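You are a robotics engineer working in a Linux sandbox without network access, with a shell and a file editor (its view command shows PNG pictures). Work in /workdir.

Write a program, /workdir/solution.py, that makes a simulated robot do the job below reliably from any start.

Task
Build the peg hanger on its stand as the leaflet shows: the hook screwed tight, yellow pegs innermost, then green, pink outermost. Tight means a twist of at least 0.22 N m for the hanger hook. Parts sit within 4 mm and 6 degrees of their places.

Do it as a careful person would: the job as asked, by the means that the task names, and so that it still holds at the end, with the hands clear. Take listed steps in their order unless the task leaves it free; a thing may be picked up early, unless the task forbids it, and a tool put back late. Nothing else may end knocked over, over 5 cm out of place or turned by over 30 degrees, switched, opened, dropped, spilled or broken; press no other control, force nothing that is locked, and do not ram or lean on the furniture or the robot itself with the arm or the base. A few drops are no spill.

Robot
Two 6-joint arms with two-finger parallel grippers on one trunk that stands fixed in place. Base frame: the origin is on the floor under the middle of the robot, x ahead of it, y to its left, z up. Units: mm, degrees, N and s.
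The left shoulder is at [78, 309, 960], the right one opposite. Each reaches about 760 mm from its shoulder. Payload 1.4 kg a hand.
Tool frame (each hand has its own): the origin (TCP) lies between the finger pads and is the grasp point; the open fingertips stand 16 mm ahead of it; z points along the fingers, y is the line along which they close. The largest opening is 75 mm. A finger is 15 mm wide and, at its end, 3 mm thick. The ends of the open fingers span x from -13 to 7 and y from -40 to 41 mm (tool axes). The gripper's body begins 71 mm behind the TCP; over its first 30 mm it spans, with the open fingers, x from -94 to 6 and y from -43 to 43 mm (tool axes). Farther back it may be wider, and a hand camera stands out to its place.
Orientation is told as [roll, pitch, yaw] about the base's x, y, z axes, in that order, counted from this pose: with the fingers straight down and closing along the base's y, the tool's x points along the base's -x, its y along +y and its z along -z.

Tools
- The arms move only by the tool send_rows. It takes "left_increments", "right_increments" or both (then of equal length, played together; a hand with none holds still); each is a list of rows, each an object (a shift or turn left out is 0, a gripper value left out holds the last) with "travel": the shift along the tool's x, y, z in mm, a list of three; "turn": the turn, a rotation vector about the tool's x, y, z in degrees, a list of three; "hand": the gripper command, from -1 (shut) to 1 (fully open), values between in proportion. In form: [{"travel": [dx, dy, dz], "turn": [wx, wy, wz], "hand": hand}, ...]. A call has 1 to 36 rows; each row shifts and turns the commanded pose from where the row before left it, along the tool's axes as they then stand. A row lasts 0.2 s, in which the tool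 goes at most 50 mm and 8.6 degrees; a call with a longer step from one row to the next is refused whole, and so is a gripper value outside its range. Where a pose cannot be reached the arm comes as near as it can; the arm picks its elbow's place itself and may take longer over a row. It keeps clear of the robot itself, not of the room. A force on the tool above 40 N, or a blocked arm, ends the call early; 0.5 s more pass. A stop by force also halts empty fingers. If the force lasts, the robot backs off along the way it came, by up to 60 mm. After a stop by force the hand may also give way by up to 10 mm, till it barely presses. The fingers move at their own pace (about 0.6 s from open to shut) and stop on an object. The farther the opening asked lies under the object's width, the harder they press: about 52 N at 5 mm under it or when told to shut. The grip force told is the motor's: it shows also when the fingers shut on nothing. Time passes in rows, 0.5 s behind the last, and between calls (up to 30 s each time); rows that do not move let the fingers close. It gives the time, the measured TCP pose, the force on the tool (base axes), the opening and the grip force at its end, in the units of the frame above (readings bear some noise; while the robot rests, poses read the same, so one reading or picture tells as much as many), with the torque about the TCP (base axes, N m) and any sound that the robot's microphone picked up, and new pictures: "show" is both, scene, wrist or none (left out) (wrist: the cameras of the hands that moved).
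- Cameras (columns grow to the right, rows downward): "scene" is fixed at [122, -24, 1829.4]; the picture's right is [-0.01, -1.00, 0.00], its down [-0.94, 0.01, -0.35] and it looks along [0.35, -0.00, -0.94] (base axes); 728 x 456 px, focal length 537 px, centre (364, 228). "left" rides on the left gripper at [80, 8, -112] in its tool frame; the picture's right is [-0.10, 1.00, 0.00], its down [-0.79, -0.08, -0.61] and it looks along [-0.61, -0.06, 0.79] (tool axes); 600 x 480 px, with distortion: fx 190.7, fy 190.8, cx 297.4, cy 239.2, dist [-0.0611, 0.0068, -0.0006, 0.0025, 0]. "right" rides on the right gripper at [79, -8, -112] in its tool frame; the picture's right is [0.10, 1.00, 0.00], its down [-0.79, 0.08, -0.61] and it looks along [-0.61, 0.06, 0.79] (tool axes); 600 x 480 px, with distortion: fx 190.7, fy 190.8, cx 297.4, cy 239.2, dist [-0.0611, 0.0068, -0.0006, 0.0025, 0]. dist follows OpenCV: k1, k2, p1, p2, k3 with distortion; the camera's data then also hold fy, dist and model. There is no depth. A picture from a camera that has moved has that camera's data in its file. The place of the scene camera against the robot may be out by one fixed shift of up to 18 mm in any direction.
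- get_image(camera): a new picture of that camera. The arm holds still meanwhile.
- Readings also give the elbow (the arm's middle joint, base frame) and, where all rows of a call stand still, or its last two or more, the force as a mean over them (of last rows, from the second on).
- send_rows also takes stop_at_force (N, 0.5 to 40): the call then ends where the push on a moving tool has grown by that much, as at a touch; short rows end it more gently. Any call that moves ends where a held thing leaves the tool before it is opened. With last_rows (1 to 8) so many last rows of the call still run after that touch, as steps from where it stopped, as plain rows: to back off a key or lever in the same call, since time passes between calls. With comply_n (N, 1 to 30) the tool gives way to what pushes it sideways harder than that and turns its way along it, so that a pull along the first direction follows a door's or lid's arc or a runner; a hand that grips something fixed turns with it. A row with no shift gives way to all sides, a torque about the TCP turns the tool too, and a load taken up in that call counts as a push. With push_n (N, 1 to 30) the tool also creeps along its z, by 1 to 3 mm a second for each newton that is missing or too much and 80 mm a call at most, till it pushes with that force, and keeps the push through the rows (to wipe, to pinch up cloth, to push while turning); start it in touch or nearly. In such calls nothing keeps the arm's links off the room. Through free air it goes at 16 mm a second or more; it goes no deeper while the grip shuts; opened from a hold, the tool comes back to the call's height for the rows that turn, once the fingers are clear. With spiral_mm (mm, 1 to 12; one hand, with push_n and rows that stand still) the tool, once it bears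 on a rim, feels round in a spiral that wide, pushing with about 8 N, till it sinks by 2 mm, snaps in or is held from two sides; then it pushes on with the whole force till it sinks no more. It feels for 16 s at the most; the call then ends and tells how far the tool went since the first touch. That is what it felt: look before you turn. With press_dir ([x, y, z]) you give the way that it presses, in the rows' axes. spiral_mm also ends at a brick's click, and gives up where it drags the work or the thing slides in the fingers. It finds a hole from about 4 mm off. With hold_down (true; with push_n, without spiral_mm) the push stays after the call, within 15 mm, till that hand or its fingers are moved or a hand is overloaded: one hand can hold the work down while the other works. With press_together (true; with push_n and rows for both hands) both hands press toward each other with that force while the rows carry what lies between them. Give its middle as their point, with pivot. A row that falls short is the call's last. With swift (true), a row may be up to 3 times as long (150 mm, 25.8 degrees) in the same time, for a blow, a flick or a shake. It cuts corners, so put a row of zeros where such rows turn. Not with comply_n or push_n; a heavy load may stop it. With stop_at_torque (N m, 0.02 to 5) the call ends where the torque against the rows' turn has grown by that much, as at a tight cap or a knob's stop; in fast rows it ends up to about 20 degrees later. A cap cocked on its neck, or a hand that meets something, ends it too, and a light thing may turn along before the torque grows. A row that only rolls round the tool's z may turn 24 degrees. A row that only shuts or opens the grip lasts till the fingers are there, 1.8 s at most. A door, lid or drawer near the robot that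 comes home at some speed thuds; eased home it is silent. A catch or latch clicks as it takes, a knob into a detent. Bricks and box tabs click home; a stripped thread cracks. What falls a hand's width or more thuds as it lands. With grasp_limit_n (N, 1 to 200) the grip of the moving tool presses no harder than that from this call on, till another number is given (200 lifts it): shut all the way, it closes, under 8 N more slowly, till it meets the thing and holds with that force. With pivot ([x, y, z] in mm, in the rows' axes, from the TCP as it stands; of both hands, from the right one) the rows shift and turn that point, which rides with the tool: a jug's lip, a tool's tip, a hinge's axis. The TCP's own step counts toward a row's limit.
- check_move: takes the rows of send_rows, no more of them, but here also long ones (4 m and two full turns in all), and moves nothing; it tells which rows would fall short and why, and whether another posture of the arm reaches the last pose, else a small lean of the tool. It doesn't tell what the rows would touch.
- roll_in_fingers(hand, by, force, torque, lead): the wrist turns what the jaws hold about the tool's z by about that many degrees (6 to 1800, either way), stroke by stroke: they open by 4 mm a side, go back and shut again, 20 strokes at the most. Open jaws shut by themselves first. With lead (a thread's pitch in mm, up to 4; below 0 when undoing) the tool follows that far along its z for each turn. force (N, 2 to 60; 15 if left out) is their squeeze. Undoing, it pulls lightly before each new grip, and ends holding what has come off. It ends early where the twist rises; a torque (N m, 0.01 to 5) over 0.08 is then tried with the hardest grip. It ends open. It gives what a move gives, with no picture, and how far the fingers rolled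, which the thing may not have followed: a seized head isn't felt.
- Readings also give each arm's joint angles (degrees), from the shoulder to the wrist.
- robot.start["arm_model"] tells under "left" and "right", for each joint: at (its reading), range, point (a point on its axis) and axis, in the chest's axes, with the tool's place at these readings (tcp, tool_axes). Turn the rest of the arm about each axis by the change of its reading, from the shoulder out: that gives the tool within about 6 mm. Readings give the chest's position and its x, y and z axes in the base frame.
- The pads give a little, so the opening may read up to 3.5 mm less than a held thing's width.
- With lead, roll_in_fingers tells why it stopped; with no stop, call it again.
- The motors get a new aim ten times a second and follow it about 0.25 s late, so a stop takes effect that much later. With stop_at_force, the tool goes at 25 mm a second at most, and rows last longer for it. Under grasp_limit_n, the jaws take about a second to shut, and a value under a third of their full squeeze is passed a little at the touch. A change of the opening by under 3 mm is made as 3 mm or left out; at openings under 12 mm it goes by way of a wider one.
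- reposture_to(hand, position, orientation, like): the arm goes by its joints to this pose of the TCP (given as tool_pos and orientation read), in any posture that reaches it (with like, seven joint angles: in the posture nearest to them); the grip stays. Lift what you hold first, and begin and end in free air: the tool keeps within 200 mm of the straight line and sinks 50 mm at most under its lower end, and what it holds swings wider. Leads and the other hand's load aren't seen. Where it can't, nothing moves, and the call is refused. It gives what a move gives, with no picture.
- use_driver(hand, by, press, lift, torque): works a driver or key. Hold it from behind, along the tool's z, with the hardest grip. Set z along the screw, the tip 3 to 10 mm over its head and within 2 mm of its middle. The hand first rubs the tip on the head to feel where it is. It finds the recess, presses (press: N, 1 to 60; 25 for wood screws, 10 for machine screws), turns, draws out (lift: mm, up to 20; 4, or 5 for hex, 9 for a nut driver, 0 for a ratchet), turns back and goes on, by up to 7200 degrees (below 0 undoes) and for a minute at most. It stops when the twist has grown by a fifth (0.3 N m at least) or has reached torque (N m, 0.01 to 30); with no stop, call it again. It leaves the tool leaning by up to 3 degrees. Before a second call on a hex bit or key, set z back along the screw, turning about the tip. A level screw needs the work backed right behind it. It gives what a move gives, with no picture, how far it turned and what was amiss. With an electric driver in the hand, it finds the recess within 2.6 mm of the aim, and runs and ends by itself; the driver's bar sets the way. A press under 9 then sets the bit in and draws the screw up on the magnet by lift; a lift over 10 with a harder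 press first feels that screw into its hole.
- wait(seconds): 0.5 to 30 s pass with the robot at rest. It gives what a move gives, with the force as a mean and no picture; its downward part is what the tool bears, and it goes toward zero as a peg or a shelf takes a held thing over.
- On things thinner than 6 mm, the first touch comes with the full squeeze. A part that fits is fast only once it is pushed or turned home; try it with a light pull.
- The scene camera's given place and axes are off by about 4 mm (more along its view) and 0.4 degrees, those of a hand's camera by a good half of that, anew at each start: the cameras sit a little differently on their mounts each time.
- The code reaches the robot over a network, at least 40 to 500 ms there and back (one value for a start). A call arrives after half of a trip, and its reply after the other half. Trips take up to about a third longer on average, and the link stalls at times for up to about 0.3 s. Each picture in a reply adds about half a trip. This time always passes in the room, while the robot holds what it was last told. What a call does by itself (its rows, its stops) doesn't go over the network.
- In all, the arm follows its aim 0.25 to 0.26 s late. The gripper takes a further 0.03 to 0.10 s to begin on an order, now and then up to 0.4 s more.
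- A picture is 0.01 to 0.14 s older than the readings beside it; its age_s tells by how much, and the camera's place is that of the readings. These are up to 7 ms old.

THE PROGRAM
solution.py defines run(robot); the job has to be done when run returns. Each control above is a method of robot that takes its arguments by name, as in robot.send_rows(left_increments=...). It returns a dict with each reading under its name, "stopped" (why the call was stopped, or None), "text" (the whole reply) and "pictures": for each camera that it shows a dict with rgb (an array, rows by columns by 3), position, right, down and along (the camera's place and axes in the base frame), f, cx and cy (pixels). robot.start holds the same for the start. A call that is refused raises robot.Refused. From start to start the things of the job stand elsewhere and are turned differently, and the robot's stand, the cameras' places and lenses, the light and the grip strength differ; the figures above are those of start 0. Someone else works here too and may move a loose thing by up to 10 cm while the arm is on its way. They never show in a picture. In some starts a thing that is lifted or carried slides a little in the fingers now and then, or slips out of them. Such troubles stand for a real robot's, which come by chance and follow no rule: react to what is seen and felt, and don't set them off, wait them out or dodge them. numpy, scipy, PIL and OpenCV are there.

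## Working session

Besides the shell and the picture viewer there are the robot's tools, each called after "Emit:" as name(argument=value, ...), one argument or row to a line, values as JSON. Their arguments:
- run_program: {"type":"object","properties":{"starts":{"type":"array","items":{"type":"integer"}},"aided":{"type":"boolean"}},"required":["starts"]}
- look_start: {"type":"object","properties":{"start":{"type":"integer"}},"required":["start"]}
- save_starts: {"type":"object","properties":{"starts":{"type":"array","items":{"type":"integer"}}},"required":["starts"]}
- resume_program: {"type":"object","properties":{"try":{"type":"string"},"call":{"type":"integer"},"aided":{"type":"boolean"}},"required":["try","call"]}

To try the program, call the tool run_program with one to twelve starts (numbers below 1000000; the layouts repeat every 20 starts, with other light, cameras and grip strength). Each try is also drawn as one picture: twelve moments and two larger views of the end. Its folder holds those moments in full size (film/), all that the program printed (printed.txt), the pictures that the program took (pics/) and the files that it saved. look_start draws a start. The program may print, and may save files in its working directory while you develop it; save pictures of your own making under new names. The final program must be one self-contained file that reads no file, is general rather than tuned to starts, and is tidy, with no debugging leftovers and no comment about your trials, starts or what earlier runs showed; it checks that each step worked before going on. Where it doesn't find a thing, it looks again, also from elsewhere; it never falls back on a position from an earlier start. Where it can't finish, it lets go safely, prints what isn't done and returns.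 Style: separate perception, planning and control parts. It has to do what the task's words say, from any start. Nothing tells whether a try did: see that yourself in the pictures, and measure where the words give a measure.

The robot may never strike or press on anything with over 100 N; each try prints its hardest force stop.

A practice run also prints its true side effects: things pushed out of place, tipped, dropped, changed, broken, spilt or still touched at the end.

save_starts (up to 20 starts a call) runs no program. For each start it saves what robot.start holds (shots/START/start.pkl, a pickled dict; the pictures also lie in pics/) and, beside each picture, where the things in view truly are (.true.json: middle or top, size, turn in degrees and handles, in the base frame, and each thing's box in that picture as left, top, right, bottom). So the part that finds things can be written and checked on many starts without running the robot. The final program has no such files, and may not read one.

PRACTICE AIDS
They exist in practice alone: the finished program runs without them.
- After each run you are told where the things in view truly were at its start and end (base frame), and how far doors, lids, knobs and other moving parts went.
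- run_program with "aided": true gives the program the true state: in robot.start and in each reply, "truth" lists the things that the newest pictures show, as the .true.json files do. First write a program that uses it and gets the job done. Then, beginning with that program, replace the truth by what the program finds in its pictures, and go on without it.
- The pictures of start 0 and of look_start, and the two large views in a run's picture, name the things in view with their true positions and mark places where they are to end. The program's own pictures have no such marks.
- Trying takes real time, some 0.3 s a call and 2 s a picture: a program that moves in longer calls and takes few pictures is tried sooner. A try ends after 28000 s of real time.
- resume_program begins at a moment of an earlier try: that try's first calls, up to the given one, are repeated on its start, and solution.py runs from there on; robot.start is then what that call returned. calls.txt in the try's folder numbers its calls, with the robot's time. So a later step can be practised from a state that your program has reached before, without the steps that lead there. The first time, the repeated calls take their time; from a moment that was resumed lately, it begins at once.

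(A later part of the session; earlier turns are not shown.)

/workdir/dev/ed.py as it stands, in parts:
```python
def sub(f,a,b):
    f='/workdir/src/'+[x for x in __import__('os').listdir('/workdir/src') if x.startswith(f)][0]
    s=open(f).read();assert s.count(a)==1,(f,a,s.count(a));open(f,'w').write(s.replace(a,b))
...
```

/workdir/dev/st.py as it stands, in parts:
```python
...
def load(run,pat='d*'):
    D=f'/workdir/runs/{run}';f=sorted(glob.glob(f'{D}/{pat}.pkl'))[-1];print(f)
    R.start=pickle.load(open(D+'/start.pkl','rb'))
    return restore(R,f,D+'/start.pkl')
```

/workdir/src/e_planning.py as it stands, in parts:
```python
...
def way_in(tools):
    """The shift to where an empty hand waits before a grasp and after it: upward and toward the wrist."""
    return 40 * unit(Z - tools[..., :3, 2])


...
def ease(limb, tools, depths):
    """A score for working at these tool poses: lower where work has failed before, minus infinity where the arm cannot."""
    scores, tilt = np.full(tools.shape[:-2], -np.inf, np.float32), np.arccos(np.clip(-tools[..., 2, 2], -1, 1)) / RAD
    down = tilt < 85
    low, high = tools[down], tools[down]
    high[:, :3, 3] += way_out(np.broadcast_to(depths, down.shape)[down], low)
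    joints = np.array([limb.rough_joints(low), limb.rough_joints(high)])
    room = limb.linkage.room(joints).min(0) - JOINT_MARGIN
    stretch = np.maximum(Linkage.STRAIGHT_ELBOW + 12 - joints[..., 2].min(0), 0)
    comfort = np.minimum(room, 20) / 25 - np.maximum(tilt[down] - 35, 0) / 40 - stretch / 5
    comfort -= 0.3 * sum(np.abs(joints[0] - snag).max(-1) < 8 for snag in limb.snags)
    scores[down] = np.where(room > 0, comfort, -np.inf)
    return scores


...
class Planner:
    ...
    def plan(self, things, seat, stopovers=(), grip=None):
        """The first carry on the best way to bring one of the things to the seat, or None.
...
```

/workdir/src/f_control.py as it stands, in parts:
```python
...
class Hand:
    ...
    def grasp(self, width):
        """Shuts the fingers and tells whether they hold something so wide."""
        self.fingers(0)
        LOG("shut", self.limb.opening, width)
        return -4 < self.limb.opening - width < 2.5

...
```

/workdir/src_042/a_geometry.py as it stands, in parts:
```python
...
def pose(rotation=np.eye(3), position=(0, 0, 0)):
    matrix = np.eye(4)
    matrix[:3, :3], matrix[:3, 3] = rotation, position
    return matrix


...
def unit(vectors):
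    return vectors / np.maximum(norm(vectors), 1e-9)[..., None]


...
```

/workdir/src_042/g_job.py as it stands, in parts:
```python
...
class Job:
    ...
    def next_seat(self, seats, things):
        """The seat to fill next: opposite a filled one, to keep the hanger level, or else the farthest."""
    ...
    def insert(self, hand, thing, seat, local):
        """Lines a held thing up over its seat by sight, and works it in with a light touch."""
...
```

```bash
cd /workdir; sed -n 330,630p src/g_job.py
```

```text
        for index, heading in enumerate((-20, -55)):
            self.go(hand, lookout(hand.limb, self.world.pose(self.stand)[:3, 3] + (TENON_TOP + 35) * Z, heading, 35), FULL_OPENING)
            view = hand.view()
            if not self.world.measure(view, self.stand, KNOCK):
                raise Setback("the stand is not where it seemed")
            if not index:
                self.world.square_up(view, self.stand)
            LOG("STAND", self.world.pose(self.stand)[:3, 3], yaw_of(self.world.pose(self.stand)))

    def inspect(self):
        """Looks at the hanger from all sides; a part that no picture shows in its place counts as lost."""
        world, parts = self.world, self.hanger()
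        looks = [self.look_at_hanger(hand, *parts) for hand in self.visits(HANGER_LOOKOUTS, world.pose(self.stand)[:3, 3])]
        for part in parts:
            verdicts = [seen[part] for seen in looks]
            LOG("INSPECT", part, verdicts)
            if part.part is PEG or not self.screwed:
                if False in verdicts and True not in verdicts:
                    self.lose(part, "is no longer in its place")
                if world.stack(part) == [part]:
                    world.judge(part)
        self.inspected = True

    def find(self, things):
        """Looks for those things whose place is unknown, from above and then with each hand."""
        if all(thing.place is not None for thing in things):
            return
        LOG("FIND", [str(thing) for thing in things if thing.place is None])
        for view in itertools.chain([self.overview()], self.tour(MORE_LOOKOUTS), self.tour(FIRST_LOOKOUTS)):
            self.search(view, fallen=True)
            if all(thing.place is not None for thing in things):
                return
        raise Setback(f"the {next(thing for thing in things if thing.place is None)} is nowhere to be seen")

    def seek_anew(self, things):
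        """Looks over the whole table again, and trusts nothing that was seen of those things that lie loose."""
        for thing in things:
            if not thing.seat:
                self.world.forget(thing)
        for view in itertools.chain([self.overview()], self.tour(FIRST_LOOKOUTS)):
            self.search(view, fallen=True)

    def look(self, hand, *things, passing=()):
        """Takes a hand's picture, seeks the stand and these things in it, and measures some others in passing."""
        self.latest, sought = hand.view(), (self.stand, *things)
        things = dict.fromkeys(thing for thing in (*sought, *passing) if thing and thing.place is not None)
        return {thing: self.world.measure(self.latest, thing, KNOCK if thing in sought else None) for thing in things}

    def look_at_hanger(self, hand, *things):
        """The same for the hanger, which sits loosely on the stand and may have rocked, as may its arms."""
        frame = [thing for thing in self.hanger() if thing.part in (HUB, ARM)]
        for thing in frame:
            if thing is self.hub:
                self.world.jostle(thing, (0.1, 0.1, 0.1, 0.7, 0.7, 1))
            else:
                self.world.jostle(thing, (0.05, 0.05, 0.05, 0.1, 0.1, 0.4), TONGUE * X)
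        if self.tight:
            self.world.align(self.hub, self.square, HUB_PLAY)
        seen = self.look(hand, *things, passing=frame[::-1])
        verdicts = [seen[thing] for thing in frame]
        self.absences = self.absences + 1 if self.screwed and False in verdicts and True not in verdicts else 0
        if self.absences:
            raise (Ruin if self.absences > 2 else Setback)("the hanger is not on its stand")
        return seen

    def look_at_seat(self, hand, seat, thing=None):
        """The same for a seat and the thing in it, or for a thing on the table."""
        if seat and seat not in self.holes:
            return self.look_at_hanger(hand, seat.base, thing)
        return self.look(hand, seat.base if seat else thing, passing=[thing] + self.nearby(thing) if thing else ())

    def lose(self, thing, why):
        """Forgets where a thing was, hunts the latest picture for it, and breaks off the step."""
        self.world.forget(thing)
        self.search(self.latest, fallen=True)
        raise Setback(f"the {thing} {why}")

    def nearby(self, thing, count=2):
        place = self.world.pose(thing)[:3, 3]
        others = [other for other in self.world.known(thing, self.leaflet, self.rails) if not other.holder]
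        return sorted(others, key=lambda other: norm(self.world.pose(other)[:3, 3] - place))[:count]

    def hanger(self):
        """The parts that are on the stand, the hub first."""
        return self.world.stack(self.stand)[1:]

    # ---- Moving

    def go(self, hand, tool, opening=None):
        for other in self.hands.values():
            if other is not hand:
                self.park(other)
        self.travel(hand, hand.limb.joints_for(tool), opening)

    def travel(self, hand, joints, opening=None):
        waypoints = self.planner.route(hand.limb, joints, opening)
        if waypoints is None:
            raise Setback("no clear way")
        hand.sweep(waypoints, opening)

    def park(self, hand):
        if np.abs(hand.target - PARKED).max() > 3:
            self.travel(hand, PARKED)

    @staticmethod
    def standoff(tool, thing):
        """Where an empty hand waits before it takes the thing at this pose, and after it lets go."""
        return shifted(tool, way_in(tool) * (1 if thing.part in (PEG, ARM) else 1.4))

    def retire(self, hand, thing):
        hand.refuge = hand.limb.joints_for(self.standoff(hand.tool(), thing))
        hand.withdraw()

    def pick(self, carry):
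        world, hand, thing, grasp = self.world, self.hands[carry.limb.side], carry.thing, carry.grasp
        planned, seat = world.pose(thing) @ grasp.tool, thing.seat
        away = way_out(seat.depth if seat else 0, planned)
        self.go(hand, self.standoff(planned, thing), self.planner.opening(thing, grasp))
        hand.refuge = hand.target
        for attempt in range(5):
            seen = self.look_at_seat(hand, seat, thing)[thing]
            if not attempt and (seen is False or not (seen or seat)):
                self.lose(thing, "is not where it was")
            goal = world.pose(thing) @ grasp.tool
            if seat and thing.part is PEG:
                goal = pose(planned[:3, :3], goal[:3, 3])
            moved, miss = between(planned, goal), between(hand.tool(), goal)
            LOG("pick", miss, moved)
            if seen is False or norm(moved[:3]) > (14 if attempt else 8) or norm(moved[3:]) > 8:
                raise Setback(f"the {thing} has moved")
            if not attempt:
                hand.settle(shifted(goal, 5 * Z), 4, 4, tries=1)
            elif norm(miss[:2]) > 1.5 + 0.3 * attempt or abs(miss[2]) > 1 + 0.3 * attempt:
                hand.settle(goal, 1.8, 1.5)
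            else:
                break
        if not hand.grasp(grasp.width):
            self.lose(thing, "was missed by the fingers")
        self.fumbles = 0
        place, jacobian = world.locate(thing)
        tool = hand.tool()
        centred = shifted(place, tool[:3, 1] * (tool[:3, 1] @ (tool[:3, 3] - (place @ grasp.tool)[:3, 3])))
        world.put(thing, centred, spread(1.2, 2), (place, jacobian), hand.limb)
        hand.refuge = hand.limb.joints_for(shifted(tool, place[:3, 3] - centred[:3, 3] + away))
        if seat and thing.part is PEG:
            self.draw(hand, thing, place)
        hand.withdraw()
        self.check_grip(hand, thing)

    def draw(self, hand, peg, home):
        """Eases a peg's handles up into its hole; off the middle, they catch under the rim."""
        def lacking(rise):
            return apply(home, (rise - PEG_HANDLES) * Z) - apply(self.world.pose(peg), -PEG_HANDLES * Z)

        for attempt in range(6):
            hand.glide(shifted(hand.tool(), lacking(12)), 3, calming=4)
            hand.correct()
            LOG("draw", attempt, lacking(12))
            hand.glide(shifted(hand.tool(), lacking(28)), 0.7, calming=3, wobble=1.2 + 0.6 * attempt)
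            LOG("draw", attempt, lacking(28), hand.reply[hand.side + "_ft_force"])
            if lacking(23)[2] < 0:
                return
        raise Setback(f"the {peg} does not come out")

    def check_grip(self, hand, thing, seat=None, shift=SLIP):
        self.look_at_seat(hand, seat)
        seen = self.world.measure(self.latest, thing, shift)
        if hand.limb.opening < 3 or seen is False and shift is SLIP:
            raise Setback(f"the {thing} is not in the fingers as it should be")

    def place(self, carry):
        world, hand, thing, seat = self.world, self.hands[carry.limb.side], carry.thing, carry.goal.seat
        if seat:
            local = min(seat.poses, key=lambda local: norm(between(world.pose(seat.base) @ local, carry.goal.pose)))
            self.insert(hand, thing, seat, local)
            if seat.base in self.arms:
                self.straighten(hand, thing, seat)
        else:
            self.set_down(hand, thing, carry.goal.pose)
        place, jacobian = world.locate(thing)
        world.put(thing, place, spread(1.2, 2), (place, jacobian))
        thing.seat, self.inspected = seat, False
        if seat is self.stud:
            self.screwed, self.dragged = 0.0, []
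            self.stroke(hand, carry.grasp)
        hand.relax()
        hand.fingers(self.planner.opening(thing, carry.grasp))
        if thing in self.hanger():
            world.jostle(self.hub, (0.3, 0.3, 0.2, 1.5, 1.5, 1))
        self.retire(hand, thing)
        if self.look_at_seat(hand, seat, thing)[thing] is False:
            self.lose(thing, "did not stay where it was put")
        LOG("PLACED", thing, between(carry.goal.pose, world.pose(thing)))
        if seat:
            world.judge(thing)

    def straighten(self, hand, peg, ring):
        """With a peg in its ring for a handle, turns the hanger to the middle of its play on the stand."""
        world = self.world
        world.jostle(self.hub, (0, 0, 0, 0, 0, 2))
        LOG("tie", world.misfit(peg, ring)[0])
        world.tie(peg, ring, 3)
        askew = np.mean([yaw_of(inverse(self.square @ arm.seat.poses[0]) @ world.pose(arm)) for arm in self.arms if arm.seat])
        LOG("askew", askew)
        if abs(askew) > 0.6:
            spot, centre = world.pose(peg), world.pose(self.hub)[:3, 3]
            before, shift = hand.tool(), between(spot, swung(spot, centre, -np.clip(askew, -3, 3)))[:3]
            hand.glide(shifted(hand.limb.chain(hand.target)[0], shift), 2, calming=6)
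            world.swing(self.hub, -askew * np.clip(between(before, hand.tool())[:3] @ shift / (shift @ shift), 0, 1))

    def set_down(self, hand, thing, goal):
        tool = goal @ inverse(self.world.grip(thing))
        self.go(hand, shifted(tool, 0.7 * way_out(0, tool)))
        hand.refuge = hand.target
        self.check_grip(hand, thing)
        hand.glide(shifted(goal, -2 * Z) @ inverse(self.world.grip(thing)), 4, 1)

    def lay_aside(self, hand, thing):
        """Lets a held thing down on a free part of the table, where it has to be found anew."""
        tool = self.planner.resting_place(hand.limb, thing)
        self.go(hand, shifted(tool, way_in(tool)))
        hand.refuge = hand.target
        hand.glide(tool)
        self.world.forget(thing)
        hand.fingers(FULL_OPENING)
        hand.withdraw()

    def insert(self, hand, thing, seat, local):
        """Lines a held thing up over its seat by sight, and works it in with a light touch."""
        world, peg = self.world, thing.part is PEG

        def home():
            return world.pose(seat.base) @ local

        def tool_for(place, rise, probe=np.zeros(6)):
            return place @ nudge(at(*seat.tip + rise * Z), probe) @ at(*-seat.tip) @ inverse(world.grip(thing))

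        def tip_miss():
            return apply(inverse(home()) @ world.pose(thing), seat.tip) - seat.tip

        def astray():
            """Whether the thing has slid off the seat's mouth."""
            at_mouth = seat.tip + max(0, seat.depth - tip_miss()[2]) * Z
            return norm((apply(inverse(home()) @ world.pose(thing), at_mouth) - seat.tip)[:2]) > (BESIDE_RING if peg else seat.doubt + 0.8)

        def hover(slack):
            for attempt in range(4):
                hand.settle(tool_for(home(), seat.depth + 8), slack, 3.5, apply(home(), seat.tip + (seat.depth + 8) * Z), 2)
                self.check_grip(hand, thing, seat)
                LOG("hover", tip_miss(), between(home(), world.pose(thing))[3:])
                if norm(tip_miss()[:2]) < slack + 0.3 * attempt:
                    break
            return home()

        def sink(aim, rise, stride, probes):
            """Goes down until the tip is no higher than this; where it is held up, goes on with the next probe.

            A ring gives way to a peg, so a peg keeps to its first aim.
            """
            for stall, probe in enumerate(probes):
                before = np.inf
                while tip_miss()[2] < before - 2:
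                    before = tip_miss()[2]
                    tool = tool_for(aim if peg else home(), max(rise, before - stride), probe)
                    hand.glide(tool, stride / 6, (not peg) + stall / 2, 5)
                    self.check_grip(hand, thing, seat, PIVOT)
                    LOG("sink", stall, tip_miss(), between(home(), world.pose(thing))[3:], between(aim, home()))
                    if astray():
                        return False
                    if tip_miss()[2] < rise + (4 if peg else 2.5):
                        return True
            return False

        bearings = rot(np.outer(137 * np.arange(10), Z)) @ X
        spiral = [np.r_[0.6 * np.sqrt(n) * bearing, 0, 0, (0, 0, 2, -2)[n % 4] * (1 + n // 4)] for n, bearing in enumerate(bearings)]
        rocking = (np.r_[tip_miss()[:2], 0, 2.2 * bearing] for bearing in bearings)
        self.go(hand, tool_for(home(), seat.depth + 18))
        hand.refuge = hand.target
        self.check_grip(hand, thing, seat)
        for first in range(0, len(spiral), 2):
            aim = hover({PEG: 2.2, HOOK: 1}.get(thing.part, 1.5))
            if sink(aim, max(seat.depth - (9 if peg else 6), 0), 20 if peg else 16, spiral[first:first + 2]):
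                if sink(aim, 0, 14 + seat.depth / 3.5, spiral[:6 if peg else 1]) or not peg and sink(aim, 0, 5, rocking):
                    return
                break
        raise Setback(f"the {thing} does not go in")


def run(robot):
    Job(robot).build()


def DUMP(*arguments):
    pass
```

```bash
cd /workdir; cp -r src src_044pre; cat dev/st.py dev/n13.py dev/hooks.py dev/ed.py dev/sb.sh dev/build.py dev/full.py; ls runs/033_start118 | grep '^d0' | tail -20
```

```text
"""usage: st.py run [dump glob]  -> J restored"""
import sys,os,glob;sys.path.insert(0,'/workdir/dev')
os.chdir('/tmp')
import hooks
from hooks import *
class R:
    Refused=Exception
def load(run,pat='d*'):
    D=f'/workdir/runs/{run}';f=sorted(glob.glob(f'{D}/{pat}.pkl'))[-1];print(f)
    R.start=pickle.load(open(D+'/start.pkl','rb'))
    return restore(R,f,D+'/start.pkl')
import sys;sys.path.insert(0,'/workdir/dev')
from st import *
J=load('043_start142','d*arms_into_the_hub_1');W=J.world;P=J.planner
print([ (r[2,:3].round(2),r[2,3].round(1)) for r in ARM.rests])
for r in ARM.rests[1:3]:
  for s,seat in enumerate(J.sockets):
    G=list(scoops(ARM,shifted(r,(450,100,TABLE))));goal=P.stations(seat)[0].pose
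    T=np.array([goal@g.tool for g in G])
    for side,L in W.limbs.items():
        q=L.rough_joints(T);room=np.minimum(L.linkage.room(q),L.linkage.room(L.rough_joints(np.array([shifted(t,38*Z) for t in T]))))
        k=room.argmax();print(r[2,1].round(),s,goal[:2,3].round(),side,len(G),(room>3.5).sum(),room[k].round(),q[k].round(),T[k,:3,2].round(2),T[k,:3,0].round(2),headroom(T[k],20).round())
"""development logging"""
import lib,time,pickle,traceback
from lib import *
T0=time.time();F=open('log.txt','w');J=None;N=[0];buf=[];CALLS=[0,0.]
def log(*a):
    if a and a[0]=="SETBACK" and not isinstance(a[1],Setback):a=a+(traceback.format_exc(),)
    if buf:print('   see',' | '.join(buf),file=F);buf.clear()
    if a:print(f'[{CALLS[1]:.0f}]',*[f'{x:.2f}' if isinstance(x,(float,np.floating)) else x for x in a],file=F,flush=True)
def trace(view,thing,fit,place,expected):
    if fit:d=between(place,fit.pose);s=d+fit.pull;buf.append(f'{thing.part.name} {fit.quality:.2f}/{fit.seen:.1f}/{fit.evidence:.0f} {norm(d[:3]):.1f} X{s@np.linalg.solve(expected+fit.covariance,s):.0f}')
    else:buf.append(thing.part.name+' -')
def show(view,things):
    W=J.world
    if not hasattr(view,'n'):
        log();N[0]+=1;view.n=N[0];view.shown=set();view.png=cv2.imencode('.png',np.clip(view.image,0,255).astype(np.uint8))[1];buf.insert(0,f'#{N[0]}')
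    view.shown|=set(things);view.pose=W.camera(view)[0]
    pickle.dump(dict(camera=view.camera,jpg=view.png,pose=view.pose,told=view.told,focal=view.focal,middle=view.middle,dist=view.distortion,things=[(t.part.name,t.colour,W.pose(t),bool(t.holder),t in view.shown) for t in W.known()],tools={k:(l.tool()[0],l.opening) for k,l in W.limbs.items()}),open(f'v{view.n:03d}.pkl','wb'))
_measure,_search=World.measure,Job.search
def measure(self,view,thing,*a):
    if not hasattr(view,'n'):show(view,[])
    r=_measure(self,view,thing,*a);show(view,[thing]);return r
def search(self,view,*a,**k):
    if not hasattr(view,'n'):show(view,[])
    before=set(self.world.known());_search(self,view,*a,**k);show(view,self.world.known())
    for t in set(self.world.known())-before:
        if self.surveyed:P=self.world.pose(t);log('FOUND',t,P[:3,3],P[2,:3],yawof(P),'seat' if t.seat else '')
World.measure,Job.search=measure,search
KNOWN=("time","left_","right_","chest","left joints allow","right joints allow")
def note(hand,reply):
    CALLS[1]=reply['time']
    extra=[l for l in reply['text'].splitlines() if not l.startswith(KNOWN)]
    if extra and not all(l.startswith(('Done','Moved','done')) for l in extra):
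        if extra!=note.last:log('TEXT',hand.side,extra,*([reply[hand.side+k] for k in('_ft_force','_torque','_tool_pos')]+[hand.tool()[:3,3]] if reply['stopped'] else []))
        note.last=extra
note.last=None
def seats():return [J.tenon,J.stud]+J.holes+J.sockets+sum(J.rings.values(),[])
def dump(name):
    W=J.world;S=seats();name=f'd{J.robot.calls:04d}_{name}'
    pickle.dump(dict(flags={k:getattr(J,k) for k in('surveyed','inspected','tight','screwed','square','dragged')},tables=W.table_colours,mean=W.belief.mean,cov=W.belief.covariance,things=[(t.place,t.holder and t.holder.side,t.seat and S.index(t.seat),t.home) for t in W.things],hands={k:(h.aim,h.target,h.misses,h.limb.joints,h.limb.opening,h.refuge) for k,h in J.hands.items()}),open(name+'.pkl','wb'));log('DUMP',name,'call',J.robot.calls,'real',round(time.time()-T0),'cpu',round(time.process_time()))
lib.LOG=log;lib.TRACE=trace;lib.NOTE=note;lib.DUMP=dump
class Counted:
    def __init__(s,robot,start):s.robot,s.start,s.calls,s.Refused=robot,start,0,robot.Refused
    def __getattr__(s,k):
        s.calls+=1;return getattr(s.robot,k)
def job(robot):
    global J
    pickle.dump(dict(robot.start),open('start.pkl','wb'))
    J=Job(Counted(robot,robot.start));return J
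def restore(robot,path,start):
    global J
    J=Job(Counted(robot,pickle.load(open(start,'rb'))));W=J.world;d=pickle.load(open(path,'rb'));S=seats()
    W.belief.mean,W.belief.covariance=d['mean'],d['cov'];W.table_colours=d.get('tables',{})
    for t,(p,h,s,*o) in zip(W.things,d['things']):t.place,t.holder,t.seat,t.home=p,h and W.limbs[h],None if s is None else S[s],(o or [True])[0]
    J.__dict__.update(d.get('flags',{}))
    for k,h in J.hands.items():h.aim,h.target,h.misses,h.limb.joints,h.limb.opening,h.refuge=d['hands'][k];h.reply=robot.start
    return J
def sub(f,a,b):
    f='/workdir/src/'+[x for x in __import__('os').listdir('/workdir/src') if x.startswith(f)][0]
    s=open(f).read();assert s.count(a)==1,(f,a,s.count(a));open(f,'w').write(s.replace(a,b))
def between_(f,a,b,new):
    f='/workdir/src/'+[x for x in __import__('os').listdir('/workdir/src') if x.startswith(f)][0]
    s=open(f).read();assert s.count(a)==1,(f,a,s.count(a));i=s.index(a);j=s.index(b,i+1) if b else len(s);open(f,'w').write(s[:i]+new+s[j:])
for d in runs/$1_*; do echo "== $d $(tail -1 $d/log.txt | cut -c1-20) $(cat $d/printed.txt | head -2 | tr '\n' ' ')"; grep -E "SETBACK|FIND|FOUND|JUDGE.*False|Traceback|thud|crack" $d/log.txt | cut -c1-130 | head -${2:-12}; done
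"""concatenates src into a self-contained solution.py without the development hooks"""
import ast,glob,re,sys
HOOKS={'LOG','TRACE','SHOW','NOTE','DUMP'}
text=''.join(open(f).read() for f in sorted(glob.glob('/workdir/src/[a-z]_*.py')))
drop=set()
for node in ast.walk(ast.parse(text)):
    if isinstance(node,ast.FunctionDef) and node.name in HOOKS or isinstance(node,ast.Expr) and isinstance(node.value,ast.Call) and getattr(node.value.func,'id','') in HOOKS:
        drop|=set(range(node.lineno,node.end_lineno+1))
text='\n'.join(l for i,l in enumerate(text.split('\n'),1) if i not in drop)
text=re.sub(r'\n{4,}','\n\n\n',text).rstrip()+'\n'
tree=ast.parse(text)
names=[n.id for n in ast.walk(tree) if isinstance(n,ast.Name)]+[n.attr for n in ast.walk(tree) if isinstance(n,ast.Attribute)]
for n in ast.walk(tree):
    if isinstance(n,(ast.FunctionDef,ast.ClassDef)) and n.name not in names and not n.name.startswith('__') and n.name!='run':print('unused',n.name)
    if isinstance(n,ast.Name) and isinstance(n.ctx,ast.Store) and names.count(n.id)==1 and n.id!='_':print('unused',n.id,n.lineno)
out=sys.argv[1] if len(sys.argv)>1 else '/workdir/solution.py'
open(out,'w').write(text);print(out,text.count('\n'),'lines; longest',max(map(len,text.split('\n'))))
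import sys;sys.path.insert(0,'/workdir/dev')
import hooks
from hooks import *
def run(robot):
    J=job(robot)
    try:J.build()
    except Exception:log(traceback.format_exc());print(traceback.format_exc())
    log('END')
d0228_put_the_arms_into_the_hub_11.pkl
d0242_put_the_arms_into_the_hub_12.pkl
d0256_put_the_arms_into_the_hub_13.pkl
d0270_put_the_arms_into_the_hub_14.pkl
d0284_put_the_arms_into_the_hub_15.pkl
d0298_put_the_arms_into_the_hub_16.pkl
d0312_put_the_arms_into_the_hub_17.pkl
d0326_put_the_arms_into_the_hub_18.pkl
d0340_put_the_arms_into_the_hub_19.pkl
d0354_put_the_arms_into_the_hub_20.pkl
d0368_put_the_arms_into_the_hub_21.pkl
d0382_put_the_arms_into_the_hub_22.pkl
d0396_put_the_arms_into_the_hub_23.pkl
d0410_put_the_arms_into_the_hub_24.pkl
d0424_put_the_arms_into_the_hub_25.pkl
d0438_put_the_arms_into_the_hub_26.pkl
d0452_put_the_arms_into_the_hub_27.pkl
d0466_put_the_arms_into_the_hub_28.pkl
d0480_put_the_arms_into_the_hub_29.pkl
d0494_put_the_arms_into_the_hub_30.pkl
```

```bash
cd /workdir; cat src/b_parts.py; cat src/d_world.py
```

```text
# ======================================================================================
# Shapes of the things and of the robot
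# ======================================================================================

TABLE = 740.0
TABLE_AREA = np.array([[320.0, -560.0], [900.0, 560.0]])
POST_TOP, TENON_TOP = 85.5, 98.4
HUB_TOP, STUD_TOP = 27.7, 51.5
SOCKET = 17.5
ARM_THICK, TONGUE, TONGUE_END = 9.6, -70.5, -29.2
RINGS = (-20.0, 20.0, 60.0)
RAIL_TOP, RACK_TOP = 26.8, 90.0
PEG_HEAD, PEG_HANDLES, PEG_LENGTH = 13.2, 39.5, 92.0
HOOK_EYE, HOOK_HOME, THREAD_PITCH = 52.5, HUB_TOP + ARM_THICK, 2.5
RACK_HOLES = [(x, y) for x in (-50, 0, 50) for y in (-69, -23, 23, 69)]
PEG_COLOURS = ("yellow", "green", "pink")


@dataclass(eq=False)
class Part:
    """A kind of thing: its shape, over how many degrees its heading may differ when it stands right,
    how it may rest (the right way first), and the other poses in which it looks much the same."""
    name: str
    body: Body
    headings: float
    rests: list = field(default_factory=lambda: [np.eye(4)])
    lookalikes: list = ()

    def stances(self, rest, step):
        """The ways in which it may be turned while it rests so."""
        span = self.headings if rest[2, :3] @ self.rests[0][2, :3] > 0.95 else 360
        return [at(yaw=yaw) @ rest for yaw in np.arange(-span / 2, span / 2, step)]


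def lying(body, *downs):
    """The poses in which a body lies on the table with about these of its directions downward."""
    planes = ConvexHull(body.corners).equations
    centre = body.core.mean(0)
    feet = centre - (planes[:, :3] @ centre + planes[:, 3])[:, None] * planes[:, :3]
    stable = planes[(feet @ planes[:, :3].T + planes[:, 3]).max(1) < 0.3]
    faces = [stable[(stable[:, :3] @ down).argmax()] for down in downs]
    return [pose(Rotation.align_vectors(-Z, face[:3])[0].as_matrix(), -face[3] * Z) for face in faces]


TENON = Part("tenon", Body([box(both(7.85), both(7.85), (POST_TOP - 0.5, TENON_TOP))], 1.5).sample(), 90)


def stand_part():
    return Part("stand", Body([Cylinder(49.6, 0, 11.2), Cylinder(16.2, 11, POST_TOP), *TENON.body.solids]).sample(), 90)


def hub_part():
    sockets = [box((SOCKET - 4.15, SOCKET + 4.15), both(6.25), (4, HUB_TOP + 1), at(yaw=yaw))
               for yaw in range(0, 360, 90)]
    body = Body([box(both(26), both(26), (0, HUB_TOP), holes=sockets), Cylinder(4.7, HUB_TOP - 1, STUD_TOP)]).sample()
    return Part("hub", body, 90, lying(body, -Z, X, X + 1.2 * Z))


def arm_part():
    flat = (-ARM_THICK, 0)
    rings = [Cylinder(14.9, *flat, at(x), [Cylinder(9.25, -ARM_THICK - 0.1, 0.1, at(x))]) for x in RINGS]
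    necks = [box((x + 11, x + 29), both(6.95), flat) for x in RINGS[:2]]
    bar = box((-75, RINGS[0] - 10), both(9.85), flat)
    tongue = box((TONGUE - 3.9, TONGUE + 3.9), both(5.9), (TONGUE_END, -1))
    body = Body(rings + necks + [bar, tongue]).sample()
    return Part("arm", body, 360, lying(body, -Z, Y, -Y, Y - 0.45 * Z, -Y - 0.45 * Z, Z), [at(yaw=180), at(2 * RINGS[1], yaw=180)])


def hook_part():
    upright = pose(rot(90 * X), (0, 0, HOOK_EYE))
    mouth = Solid([(x, y, z + HOOK_EYE) for x, z in ((0, 0), (-40, -8), (-40, -40), (0, -40)) for y in both(3.85)])
    eye = Cylinder(22, *both(3.75), upright, [Cylinder(15, *both(3.85), upright), mouth])
    body = Body([Cylinder(26, 0, 4.8), Cylinder(14.2, 4, 20), Cylinder(4.3, 19, 33), eye]).sample()
    return Part("hook", body, 360, lying(body, -Z, Y + 0.3 * Z, 0.3 * Z - Y, X, -X), [at(yaw=180)])


def peg_part():
    profile = ((7.3, -PEG_HANDLES), (5.4, -PEG_HANDLES), (2.2, -62), (-0.1, -66), (-0.1, -68), (5.5, -68))
    handles = [Solid([(x, side * y, z) for x in both(4) for y, z in profile]) for side in (-1, 1)]
    jaws = Solid([(x, y, z) for x in both(4) for half, z in ((5.5, -67.9), (5.5, -80), (2.8, -PEG_LENGTH)) for y in both(half)])
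    knob = [Cylinder(11.1, -PEG_HEAD, 0), Cylinder(8.9, -21, -PEG_HEAD + 1), cone((8.8, -20.9), (1.9, -28))]
    body = Body([*knob, Cylinder(1.9, -52, -22), *handles, jaws]).sample()
    return Part("peg", body, 360, lying(body, X, X + Y, Y, Y - X))


def rack_part():
    legs = [box(both(75), (95.4, 104.6), (0, RACK_TOP), at(yaw=yaw)) for yaw in (0, 180)]
    return Part("rack", Body([box(both(75), both(104.6), (RACK_TOP - 8, RACK_TOP))] + legs, 4).sample(), 180)


def rails_part():
    rails = [box((x - 4.8, x + 4.8), both(100), (0, RAIL_TOP)) for x in (-46, 40)]
    ties = [box((-46, 40), (y - 4, y + 4), (0, 8)) for y in both(96)]
    return Part("rails", Body(rails + ties).sample(), 360)


def leaflet_part():
    return Part("leaflet", Body([box((0, 298), both(210.5), (-2, 0))], 5).sample(), 100, [pose(rot(-56.5 * Y), (0, 0, 3))])


STAND, HUB, ARM, HOOK, PEG = stand_part(), hub_part(), arm_part(), hook_part(), peg_part()
RACK, RAILS, LEAFLET = rack_part(), rails_part(), leaflet_part()

FINGER_TIP = ((6, 16, 3), (-7, 16, 3), (-17, 4, 5), (-35, -18, 9), (5.5, -18, 10), (5.5, 0, 7))
FINGER_ROOT = ((-35, -18, 9), (5.5, -18, 10), (5.5, -62, 25), (-55, -33, 10), (-55, -62, 25))
FINGER_HEEL = ((-55, -33, 10), (-95, -47, 6), (-95, -62, 12), (-55, -62, 25))
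# The lines that bound a fingertip as its own hand's camera sees it.
FINGER_OUTLINE = np.array([[(-8.4, 0.7, 16), (-18.8, 0.7, 4)], [(-18.8, 0.7, 4), (-32.6, 0.7, -18)], [(6, 2.4, 16), (5.5, 5.8, 0)]])


def finger(side):
    """One finger with its pad in the plane y = 0; each corner is x, z and the thickness there."""
    return Body([Solid([(x, side * y, z) for x, z, thick in piece for y in (0, thick)])
                 for piece in (FINGER_TIP, FINGER_ROOT, FINGER_HEEL)])


FINGERS = {side: finger(side) for side in (-1, 1)}
PALM = Body([box((-94, 6), both(43), (-101, -66)), Cylinder(32, -205, -100, at(-44))])
CAMERA_POD = Body([box((74, 102), both(21), (-136, -106)), box((-20, 80), both(12), (-130, -112))])
UPPER_ARM = Body([Cylinder(48, -30, 300)])
WRIST = Body([Cylinder(48, -45, 85)])
TRUNK = Body([box((-100, 150), both(460), (835, 897)), *(Cylinder(60, 890, 1030, at(60, y)) for y in both(305))])


def gripper(opening):
    """The bodies of a gripper, each with its pose in the tool frame."""
    return [(body, at(y=side * opening / 2)) for side, body in FINGERS.items()] + [(PALM, at()), (CAMERA_POD, at())]


def links(points):
    """The bodies of an arm's links, given the points on its joints' axes."""
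    return [(body, facing(points[i + 1] - points[i], points[i])) for i, body in ((1, UPPER_ARM), (2, UPPER_ARM), (3, WRIST))]


# How far a thing may have shifted: by a knock, by a slip in the fingers, or by a turn between the pads.
KNOCK, SLIP, PIVOT = spread(3.5, 4), (3.5, 1, 3.5, 2.5, 9, 2.5), (0.7, 0.3, 0.7, 1, 8, 1)
# How far a thing may be from resting flat: where it was set out, or where it fell.
FLAT, PROPPED = spread(0.5, 0.3), np.array([0.5, 0.5, 12, 10, 10, 0.3])


class Belief:
    """A Kalman filter over the robot's calibration and the poses of all things."""

    def __init__(self):
        self.mean, self.covariance, self.used = np.zeros(300), np.zeros((300, 300)), 0

    def add(self, sigma, mean=0.0):
        block = slice(self.used, self.used + len(sigma))
        self.used, self.mean[block] = block.stop, mean
        self.loosen(block, sigma)
        return block

    def rows(self, block, matrix):
        """A Jacobian that is this matrix on the block and zero elsewhere."""
        jacobian = np.zeros((len(matrix), len(self.mean)))
        jacobian[:, block] = matrix
        return jacobian

    def spread_of(self, jacobian):
        return jacobian @ self.covariance @ jacobian.T

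    def loosen(self, block, sigma):
        self.covariance[block, block] += np.diag(np.square(sigma))

    def redefine(self, block, jacobian, sigma):
        """Makes the block's error a function of all errors, plus fresh noise."""
        own, cross = self.spread_of(jacobian), jacobian @ self.covariance
        self.covariance[block], self.covariance[:, block] = cross, cross.T
        self.covariance[block, block] = own
        self.loosen(block, sigma)

    def update(self, jacobian, surprise, noise):
        cross = self.covariance @ jacobian.T
        gain = cross @ np.linalg.inv(jacobian @ cross + noise)
        self.mean += gain @ surprise
        self.covariance -= gain @ cross.T
        self.covariance = (self.covariance + self.covariance.T) / 2


def told_pose(readings, side):
    rotation = Rotation.from_euler("xyz", readings[side + "_orientation"], degrees=True).as_matrix()
    return pose(rotation @ np.diag([-1.0, 1, -1]), readings[side + "_tool_pos"])


class Limb:
    """Where one arm truly is, given what its motors read.

    The joints' zero errors mainly turn the tool: for a hand that reaches down, a shift makes up for the rest.
    """
    REACHING_DOWN = np.array([0.0, 45, 85, 50, 90, 0])
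    PLAY = np.array([0.14, 0.09, 0.06, 0.12, 0.16, 0.12])
    MASSES = np.array([1.2, 1.0, 0.5, 0.8])
    CARRIED_BY = np.triu(np.ones((4, 4)))[[0, 0, 1, 2, 3, 3]]

    def __init__(self, side, start, belief):
        self.side, self.belief = side, belief
        self.linkage = Linkage(start["arm_model"][side], np.array(start["chest position"]))
        self.mount = inverse(told_pose(start, side)) @ camera_pose(start["pictures"][side])
        self.offsets, self.shift = belief.add([1.5, 1.2, 1.2, 4, 2, 4]), belief.add(np.zeros(3))
        belief.redefine(self.shift, belief.rows(self.offsets, -self.linkage.jacobian(self.REACHING_DOWN)[:3]), [4] * 3)
        self.sag = belief.add([0, 0.05, 0.08, 0.25, 0.5, 0.8], [0, 0.02, 0.06, 0.28, 0.68, 1.5])
        self.footing = belief.add([1.5, 1.5, 1.5, 0.6, 0.8, 0])
        self.mount_error = belief.add(MOUNT_DOUBT)
        self.play = belief.add(self.PLAY)
        self.joints, self.opening = self.linkage.backward(told_pose(start, side)), 75.0
        self.snags = collections.deque(maxlen=8)

    def note(self, joints):
        """Takes new motor angles; the play in the joints is then another."""
        travel = np.abs(joints - self.joints).max()
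        if travel > 0.12:
            self.belief.mean[self.play] *= 0.4
            self.belief.redefine(self.play, self.belief.rows(self.play, 0.4 * np.eye(6)), 0.92 * self.PLAY)
            self.belief.loosen(self.offsets, [0.004 * np.sqrt(travel)] * 6)
        self.joints = joints

    def gravity(self, joints):
        """The torque of the arm's own weight about each joint, N m."""
        tool, points, axes = self.linkage.chain(joints)
        centres = np.array([points[1:3].mean(0), points[2:4].mean(0), points[4], apply(tool, np.array([-35, 0, -90]))])
        moments = np.cross(centres[None] - points[:, None], -0.0098 * Z) @ axes[..., None]
        return (moments[..., 0] * self.MASSES * self.CARRIED_BY).sum(1)

    def shifting(self, joints):
        """The changes of the angles that shift the tool by a millimetre along each axis."""
        return np.linalg.solve(self.linkage.jacobian(self.linkage.within(joints, 2)), np.eye(6, 3))

    def bend(self, joints):
        """By how much the links stand off the motors' angles."""
        mean = self.belief.mean
        return mean[self.offsets] + mean[self.sag] * self.gravity(joints) + self.shifting(joints) @ mean[self.shift]

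    def base(self):
        foot = pose(position=self.linkage.base)
        return nudge(foot, self.belief.mean[self.footing]) @ inverse(foot)

    def chain(self, joints):
        tool, points, _ = self.linkage.chain(joints + self.bend(joints))
        base = self.base()
        return base @ tool, apply(base, points)

    def tool(self):
        """The tool's pose now and its Jacobian on the belief."""
        angles = self.joints + self.bend(self.joints) + self.belief.mean[self.play]
        tool, slopes, rows = self.base() @ self.linkage.forward(angles), self.linkage.jacobian(angles), self.belief.rows
        return tool, (rows(self.offsets, slopes) + rows(self.play, slopes)
                      + rows(self.sag, slopes * self.gravity(self.joints))
                      + rows(self.shift, slopes @ self.shifting(self.joints))
                      + rows(self.footing, carried(tool[:3, 3] - self.linkage.base)))

    def attached(self, place, block):
        """Pose and Jacobian of something fixed to the tool, whose own error is in this block."""
        tool, jacobian = self.tool()
        place = tool @ nudge(place, self.belief.mean[block])
        return place, carried(place[:3, 3] - tool[:3, 3]) @ jacobian + self.belief.rows(block, turned(tool))

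    def rough_joints(self, tools):
        """About the motor angles for many tool poses; the elbow is told as straight as it may have to be."""
        tools = inverse(self.base()) @ tools
        elbow = self.linkage.backward(tools)[..., 2]
        tools[..., :3, 3] -= self.belief.mean[self.shift]
        joints = self.linkage.backward(tools) - self.belief.mean[self.offsets]
        joints[..., 2] = np.minimum(elbow, joints[..., 2] - 0.7 * (elbow - joints[..., 2]))
        return joints

    def joints_for(self, tool):
        """The motor angles that truly put the tool there."""
        angles = joints = self.linkage.backward(inverse(self.base()) @ tool)
        for share in (0.7, 0.8, 1, 1, 1):
            joints = joints + share * (angles - self.bend(joints) - joints)
        return joints

    def bodies(self, joints=None, opening=None):
        tool, points = self.chain(self.joints if joints is None else joints)
        hand = gripper(self.opening if opening is None else opening)
        return [(body, tool @ place) for body, place in hand] + links(points)


@dataclass(eq=False)
class Thing:
    """One real thing; its place is in its holder's tool frame while it is held.  Home: seen to be right in its seat."""
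    part: Part
    colour: str
    block: slice
    place: np.ndarray = None
    holder: Limb = None
    seat: "Seat" = None
    home: bool = False
    loose: bool = True

    def __str__(self):
        return f"{self.colour} {self.part.name}"


@dataclass(eq=False)
class Seat:
    """A place for a part on another thing: its poses there, how deep it goes in, its leading point,
    how far aside it may seem when it is in, and how far it has to be screwed on before it stays."""
    base: Thing
    poses: list
    depth: float
    tip: np.ndarray
    doubt: float = 4.0
    screw: float = 0.0


class World:
    """What is known of the robot and the things on the table."""

    def __init__(self, start):
        self.belief = Belief()
        self.limbs = {side: Limb(side, start, self.belief) for side in ("left", "right")}
        self.scene_error = self.belief.add(spread(11, 0.4))
        self.things, self.table_colours = [], {}

    def new(self, part, colour, loose=True):
        self.things.append(Thing(part, colour, self.belief.add(np.zeros(6)), loose=loose))
        return self.things[-1]

    def known(self, *left_out):
        return [thing for thing in self.things if thing.place is not None and thing not in left_out]

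    def locate(self, thing):
        if thing.holder:
            return thing.holder.attached(thing.place, thing.block)
        return nudge(thing.place, self.belief.mean[thing.block]), self.belief.rows(thing.block, np.eye(6))

    def pose(self, thing):
        return self.locate(thing)[0] if thing.holder else nudge(thing.place, self.belief.mean[thing.block])

    def grip(self, thing):
        """A held thing's pose in the tool frame."""
        return nudge(thing.place, self.belief.mean[thing.block])

    def put(self, thing, place, sigma, like=None, holder=None):
        """Sets a thing's pose, as uncertain as the given (pose, Jacobian) that it hangs on, and sigma more."""
        jacobian = np.zeros((6, len(self.belief.mean)))
        if like:
            jacobian = carried(place[:3, 3] - like[0][:3, 3]) @ like[1]
        if holder:
            tool, of_tool = holder.tool()
            jacobian = turned(tool).T @ (jacobian - carried(place[:3, 3] - tool[:3, 3]) @ of_tool)
            place = inverse(tool) @ place
        thing.place, thing.holder, thing.seat, thing.home, self.belief.mean[thing.block] = place, holder, None, False, 0
        self.belief.redefine(thing.block, jacobian, sigma)

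    def held_by(self, limb):
        return next((thing for thing in self.things if thing.holder is limb), None)

    def view(self, camera, picture):
        view = View(camera, picture, self.table_colours.get(camera))
        self.table_colours.setdefault(camera, view.table)
        if camera in self.limbs:
            limb = self.limbs[camera]
            limb.note(limb.linkage.backward(view.told @ inverse(limb.mount)))
        return view

    def camera(self, view):
        if view.camera in self.limbs:
            limb = self.limbs[view.camera]
            return limb.attached(limb.mount, limb.mount_error)
        return nudge(view.told, self.belief.mean[self.scene_error]), self.belief.rows(self.scene_error, np.eye(6))

    def calibrate(self, view):
        """Takes in where a hand's camera sees its own fingertips."""
        limb = self.limbs[view.camera]
        twist, slopes = sight_fingers(view, limb.mount, limb.opening), carried(-limb.mount[:3, 3])[:3]
        if twist is not None:
            surprise = slopes @ (twist - self.belief.mean[limb.mount_error])
            self.belief.update(self.belief.rows(limb.mount_error, slopes), surprise, 0.7 ** 2 * np.eye(3))

    def matcher(self, view, thing):
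        view.pose = self.camera(view)[0]
        screens = [(other.part.body, self.pose(other), -0.15) for other in self.known(thing)]
        for side, limb in self.limbs.items():
            bodies = limb.bodies()
            screens += [(*body, 1.5) for body in bodies[:3]] if side == view.camera else [(*body, 6) for body in bodies]
        alike = [(other.part.body, self.pose(other), 2) for other in self.known(thing) if other.colour == thing.colour]
        return Matcher(view, thing.part, thing.colour, screens, alike)

    def relation(self, view, thing):
        """A thing's pose, and the Jacobian of its twist as the camera would see it."""
        (place, of_thing), (camera, of_camera) = self.locate(thing), self.camera(view)
        return place, of_thing - carried(place[:3, 3] - camera[:3, 3]) @ of_camera

    def mishap(self, thing, sigma):
        """The covariance of a shift of a thing at rest or, along the tool's axes, of a held one between the pads."""
        if not thing.holder:
            return np.diag(np.square(sigma))
        tool = thing.holder.tool()[0]
        root = carried(self.pose(thing)[:3, 3] - apply(tool, 10 * Z)) @ turned(tool) * sigma
        return root @ root.T

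    def measure(self, view, thing, shift=None):
        """Updates the belief by the thing's look in a picture.  True: seen; False: not there; None: no telling.

        With a shift that it may have had, the thing is sought that far; else it counts only where it was expected.
        """
        place, jacobian = self.relation(view, thing)
        expected, matcher = self.belief.spread_of(jacobian), self.matcher(view, thing)
        if not view.shows(apply(place, thing.part.body.core)).any():
            return None
        fit = matcher.fit(place, 2 * expected + np.diag(spread(0.5, 0.5) ** 2))
        for reach, doubtful in ((0.3, 0.75), (1, 0.68), (1, 0.6), (4, GOOD_FIT)) if shift is not None else ():
            if fit and fit.quality < doubtful:
                fit = matcher.better(fit, matcher.fit(place, 2 * expected + reach * self.mishap(thing, shift)), 0.02 + 0.03 * reach)
        if shift is not None and fit and not (thing.holder or thing.seat):
            fit = matcher.unmistaken(fit)
        TRACE(view, thing, fit, place, expected)
        if fit is None or fit.quality < (0.8 if thing.holder else 0.9 if matcher.pale and fit.evidence > 150 else 1) * GOOD_FIT:
            missing = fit and fit.seen > 0.45 and (fit.quality < 0.35 or not thing.seat)
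            return False if missing and shift is not None else None
        return self.absorb(view, thing, fit, shift)

    def absorb(self, view, thing, fit, shift=KNOCK):
        """Takes in a fit; one far off what was expected means that the thing, or else the hand, has shifted."""
        place, jacobian = self.relation(view, thing)
        moved = between(place, fit.pose)
        surprise = moved + fit.pull
        if surprise @ np.linalg.solve(self.belief.spread_of(jacobian) + fit.covariance, surprise) > (18 if shift is None else 25):
            if shift is None or thing.home and fit.evidence < 60:
                return None
            if thing.holder:
                axes = turned(thing.holder.tool()[0])
                self.belief.covariance[thing.block, thing.block] += axes.T @ self.mishap(thing, shift) @ axes
            elif norm(moved[3:]) > 90:
                self.put(thing, fit.pose, spread(10, 5))
                return self.absorb(view, thing, fit)
            elif thing.loose:
                self.jostle(thing, spread(norm(moved[:3]) + 0.5, norm(moved[3:]) + 0.5))
                if thing.seat and thing.seat.base.seat:
                    self.jostle(thing.seat.base, spread(0.3, 2))
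            if view.camera in self.limbs and not (thing.holder or view.placed):
                self.belief.loosen(self.limbs[view.camera].play, 3 * Limb.PLAY)
        self.belief.update(jacobian, surprise, fit.covariance)
        view.placed |= not thing.holder
        return True

    def discover(self, view, things, rests, slack=FLAT, support=None):
        """Hunts a picture for things of one kind that have no known place, on the table or on top of another thing."""
        missing, area = [thing for thing in things if thing.place is None], TABLE_AREA
        if not missing:
            return
        if support:
            corners = apply(self.pose(support), support.part.body.corners)
            area = np.array([corners.min(0), corners.max(0)])[:, :2]
            rests = [shifted(rest, (corners[:, 2].max() - TABLE) * Z) for rest in rests]
        part, colour = missing[0].part, missing[0].colour
        claimed = [(other.part.body, self.pose(other), 8 if other.part is LEAFLET else 4) for other in self.known()
                   if other.colour == colour or other.part is LEAFLET]
        for fit in self.matcher(view, missing[0]).hunt(rests, 0.7 * slack, claimed, area, 6 + 3 * len(missing)):
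            place = laid(rests, fit.pose, view.pose[:3, 3])
            shown = fit.quality > GOOD_FIT + 0.05 and fit.seen > (0.25 if part is LEAFLET else 0.5)
            if missing and shown and self.vacant(part, place):
                thing = missing.pop(0)
                self.put(thing, place, RESTING * spread(30, 30) + slack)
                self.absorb(view, thing, fit)

    def square_up(self, view, stand):
        """Finds how the stand's tenon is turned, which only a close picture tells."""
        (place, jacobian), matcher = self.locate(stand), Matcher(view, TENON, stand.colour, [])
        view.pose, jacobian[5] = self.camera(view)[0], 0
        place = max((place @ at(yaw=yaw) for yaw in range(-45, 45, 2)), key=matcher.contrast)
        self.put(stand, place, (0, 0, 0, 0, 0, 4), (place, jacobian))

    def misfit(self, thing, seat):
        """How far the thing is from its place at the seat's mouth, and the Jacobian of that."""
        (place, of_thing), (base, of_base) = self.locate(thing), self.locate(seat.base)
        point, home = (apply(frame, seat.tip + seat.depth * Z) for frame in (place, base @ seat.poses[0]))
        return point - home, (carried(point - place[:3, 3]) @ of_thing - carried(home - base[:3, 3]) @ of_base)[:3]

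    def judge(self, thing):
        """Notes whether a thing sits in its seat, straight and all the way down."""
        miss = self.misfit(thing, thing.seat)[0]
        tilt = lean(inverse(self.pose(thing.seat.base)) @ self.pose(thing))
        thing.home = norm(miss[:2]) < thing.seat.doubt and miss[2] < 4.5 and tilt < 8
        LOG("JUDGE", thing, miss, tilt, thing.home)
        if thing.home:
            self.tie(thing, thing.seat, 1.2)

    def tie(self, thing, seat, lift):
        """Takes in that a thing is in this seat, if perhaps so far up in it: each of the two then tells of the other."""
        miss, jacobian = self.misfit(thing, seat)
        self.belief.update(jacobian, -miss, np.diag([0.6, 0.6, lift]) ** 2)

    def align(self, thing, place, sigma):
        """Takes in that a thing is turned about as in this pose."""
        now, jacobian = self.locate(thing)
        self.belief.update(jacobian[5:], [yaw_of(place @ inverse(now))], sigma ** 2)

    def occupant(self, seat):
        return next((thing for thing in self.things if thing.seat is seat), None)

    def filled(self, seat):
        return any(thing.seat is seat and thing.home for thing in self.things)

    def stack(self, thing):
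        """A thing and all that sits on it."""
        return [thing] + [rider for other in self.things if other.seat and other.seat.base is thing for rider in self.stack(other)]

    def forget(self, thing):
        for rider in self.stack(thing):
            rider.place = rider.seat = rider.holder = None

    def expect(self, view, things, seat, in_sight=0.4):
        """Looks whether one of these things whose place is unknown is in this seat, if so much of it would show."""
        thing = next((thing for thing in things if thing.place is None), None)
        if thing is None or seat.base.place is None or self.occupant(seat):
            return
        for local in seat.poses[::3]:
            self.put(thing, self.pose(seat.base) @ local, (1.2, 1.2, 0.6, 1.5, 1.5, 3), self.locate(seat.base))
            if self.matcher(view, thing).features(self.pose(thing)).seen > in_sight and self.measure(view, thing):
                thing.seat = seat
                return self.judge(thing)
            self.forget(thing)

    def read_holes(self, view, seats, pegs):
        """Looks which of the pegs, listed by colour, is in each of these seats."""
        for seat in (seat for seat in seats if seat.base.place is not None):
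            view.pose = self.camera(view)[0]
            head = view.cells(apply(self.pose(seat.base) @ seat.poses[0], PEG.body.core * (1, 1, 0)))
            colour = max(PEG_COLOURS, key=lambda name: view.colours[name][head].mean())
            if view.colours[colour][head].mean() > 0.4:
                self.expect(view, pegs[colour], seat, 0)

    def jostle(self, thing, sigma, pivot=np.zeros(3)):
        """Notes that a thing may have shifted, with all that sits on it, about this point of it."""
        pivot = apply(self.pose(thing), pivot)
        slopes = sum(self.belief.rows(rider.block, carried(self.pose(rider)[:3, 3] - pivot).T) for rider in self.stack(thing))
        self.belief.covariance += slopes.T @ np.diag(np.square(sigma)) @ slopes

    def swing(self, thing, angle):
        """Notes that a thing was turned about its upright axis, with all that sits on it."""
        centre = self.pose(thing)[:3, 3]
        for rider in self.stack(thing):
            self.belief.mean[rider.block] += between(self.pose(rider), swung(self.pose(rider), centre, angle))
        self.jostle(thing, (0, 0, 0, 0, 0, 0.4 * angle))

    def vacant(self, part, place):
        core = apply(place, part.body.core)
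        return all((other.part.body.distance(apply(inverse(self.pose(other)), core)) < 0).mean() < 0.2
                   for other in self.known())


def laid(rests, place, eye):
    """The nearest way of resting on the table, slid along the line of sight."""
    rest = max(rests, key=lambda rest: rest[2, :3] @ place[2, :3])
    ray = place[:3, 3] - eye
    spot = place[:3, 3] + ray * (TABLE + rest[2, 3] - place[2, 3]) / ray[2]
    return pose(rot(yaw_of(place @ inverse(rest)) * Z) @ rest[:3, :3], spot)


def TRACE(*arguments):
    pass
```

```bash
cd /workdir; python3 - <<'E'
import sys;sys.path.insert(0,'dev')
from ed import *
sub('e_','''    down = tilt < 85
''','''    down = (tilt < 85) | (np.abs(tools[..., 2, 1]) > 0.95)
''')
sub('e_','''    """The shift to where an empty hand waits before a grasp and after it: upward and toward the wrist."""
    return 40 * unit(Z - tools[..., :3, 2])
''','''    """The shift to where an empty hand waits before a grasp and after it: upward and toward the wrist, along the pads."""
    across = tools[..., :3, 1]
    return 40 * unit(Z - across * across[..., 2:] - tools[..., :3, 2])
''')
E
cat > dev/n14.py <<'E'
import sys;sys.path.insert(0,'/workdir/dev')
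from st import *
import time
J=load('033_start118','d0214*');W=J.world;P=J.planner
for a in J.arms:
    print(a.place is not None and W.pose(a).round(2), a.seat and J.sockets.index(a.seat))
free=[a for a in J.arms if not a.seat and a.place is not None]
seat=J.next_seat(J.sockets,J.arms)
t=time.time();c=P.plan(free,seat);print(time.time()-t)
if c:
    print(c.limb.side,c.score,c.goal.seat is seat,c.grasp.width,(W.pose(c.thing)@c.grasp.tool).round(2),(c.goal.pose@c.grasp.tool).round(2),sep='\n')
E
python3 dev/n14.py
```

```text
/workdir/runs/033_start118/d0214_put_the_arms_into_the_hub_10.pkl
[[ -0.71  -0.71  -0.03 470.57]
 [  0.7   -0.71   0.03  62.15]
 [ -0.04  -0.     1.   860.85]
 [  0.     0.     0.     1.  ]] 2
[[  0.71  -0.71   0.03 596.41]
 [  0.7    0.71   0.03  62.38]
 [ -0.04  -0.     1.   859.96]
 [  0.     0.     0.     1.  ]] 1
[[ -0.76  -0.3   -0.58 393.02]
 [  0.65  -0.33  -0.69 -14.87]
 [  0.01  -0.9    0.44 758.28]
 [  0.     0.     0.     1.  ]] None
[[  0.7    0.71   0.03 596.68]
 [ -0.71   0.7   -0.02 -62.84]
 [ -0.04  -0.01   1.   860.37]
 [  0.     0.     0.     1.  ]] 0
2.964334487915039
```

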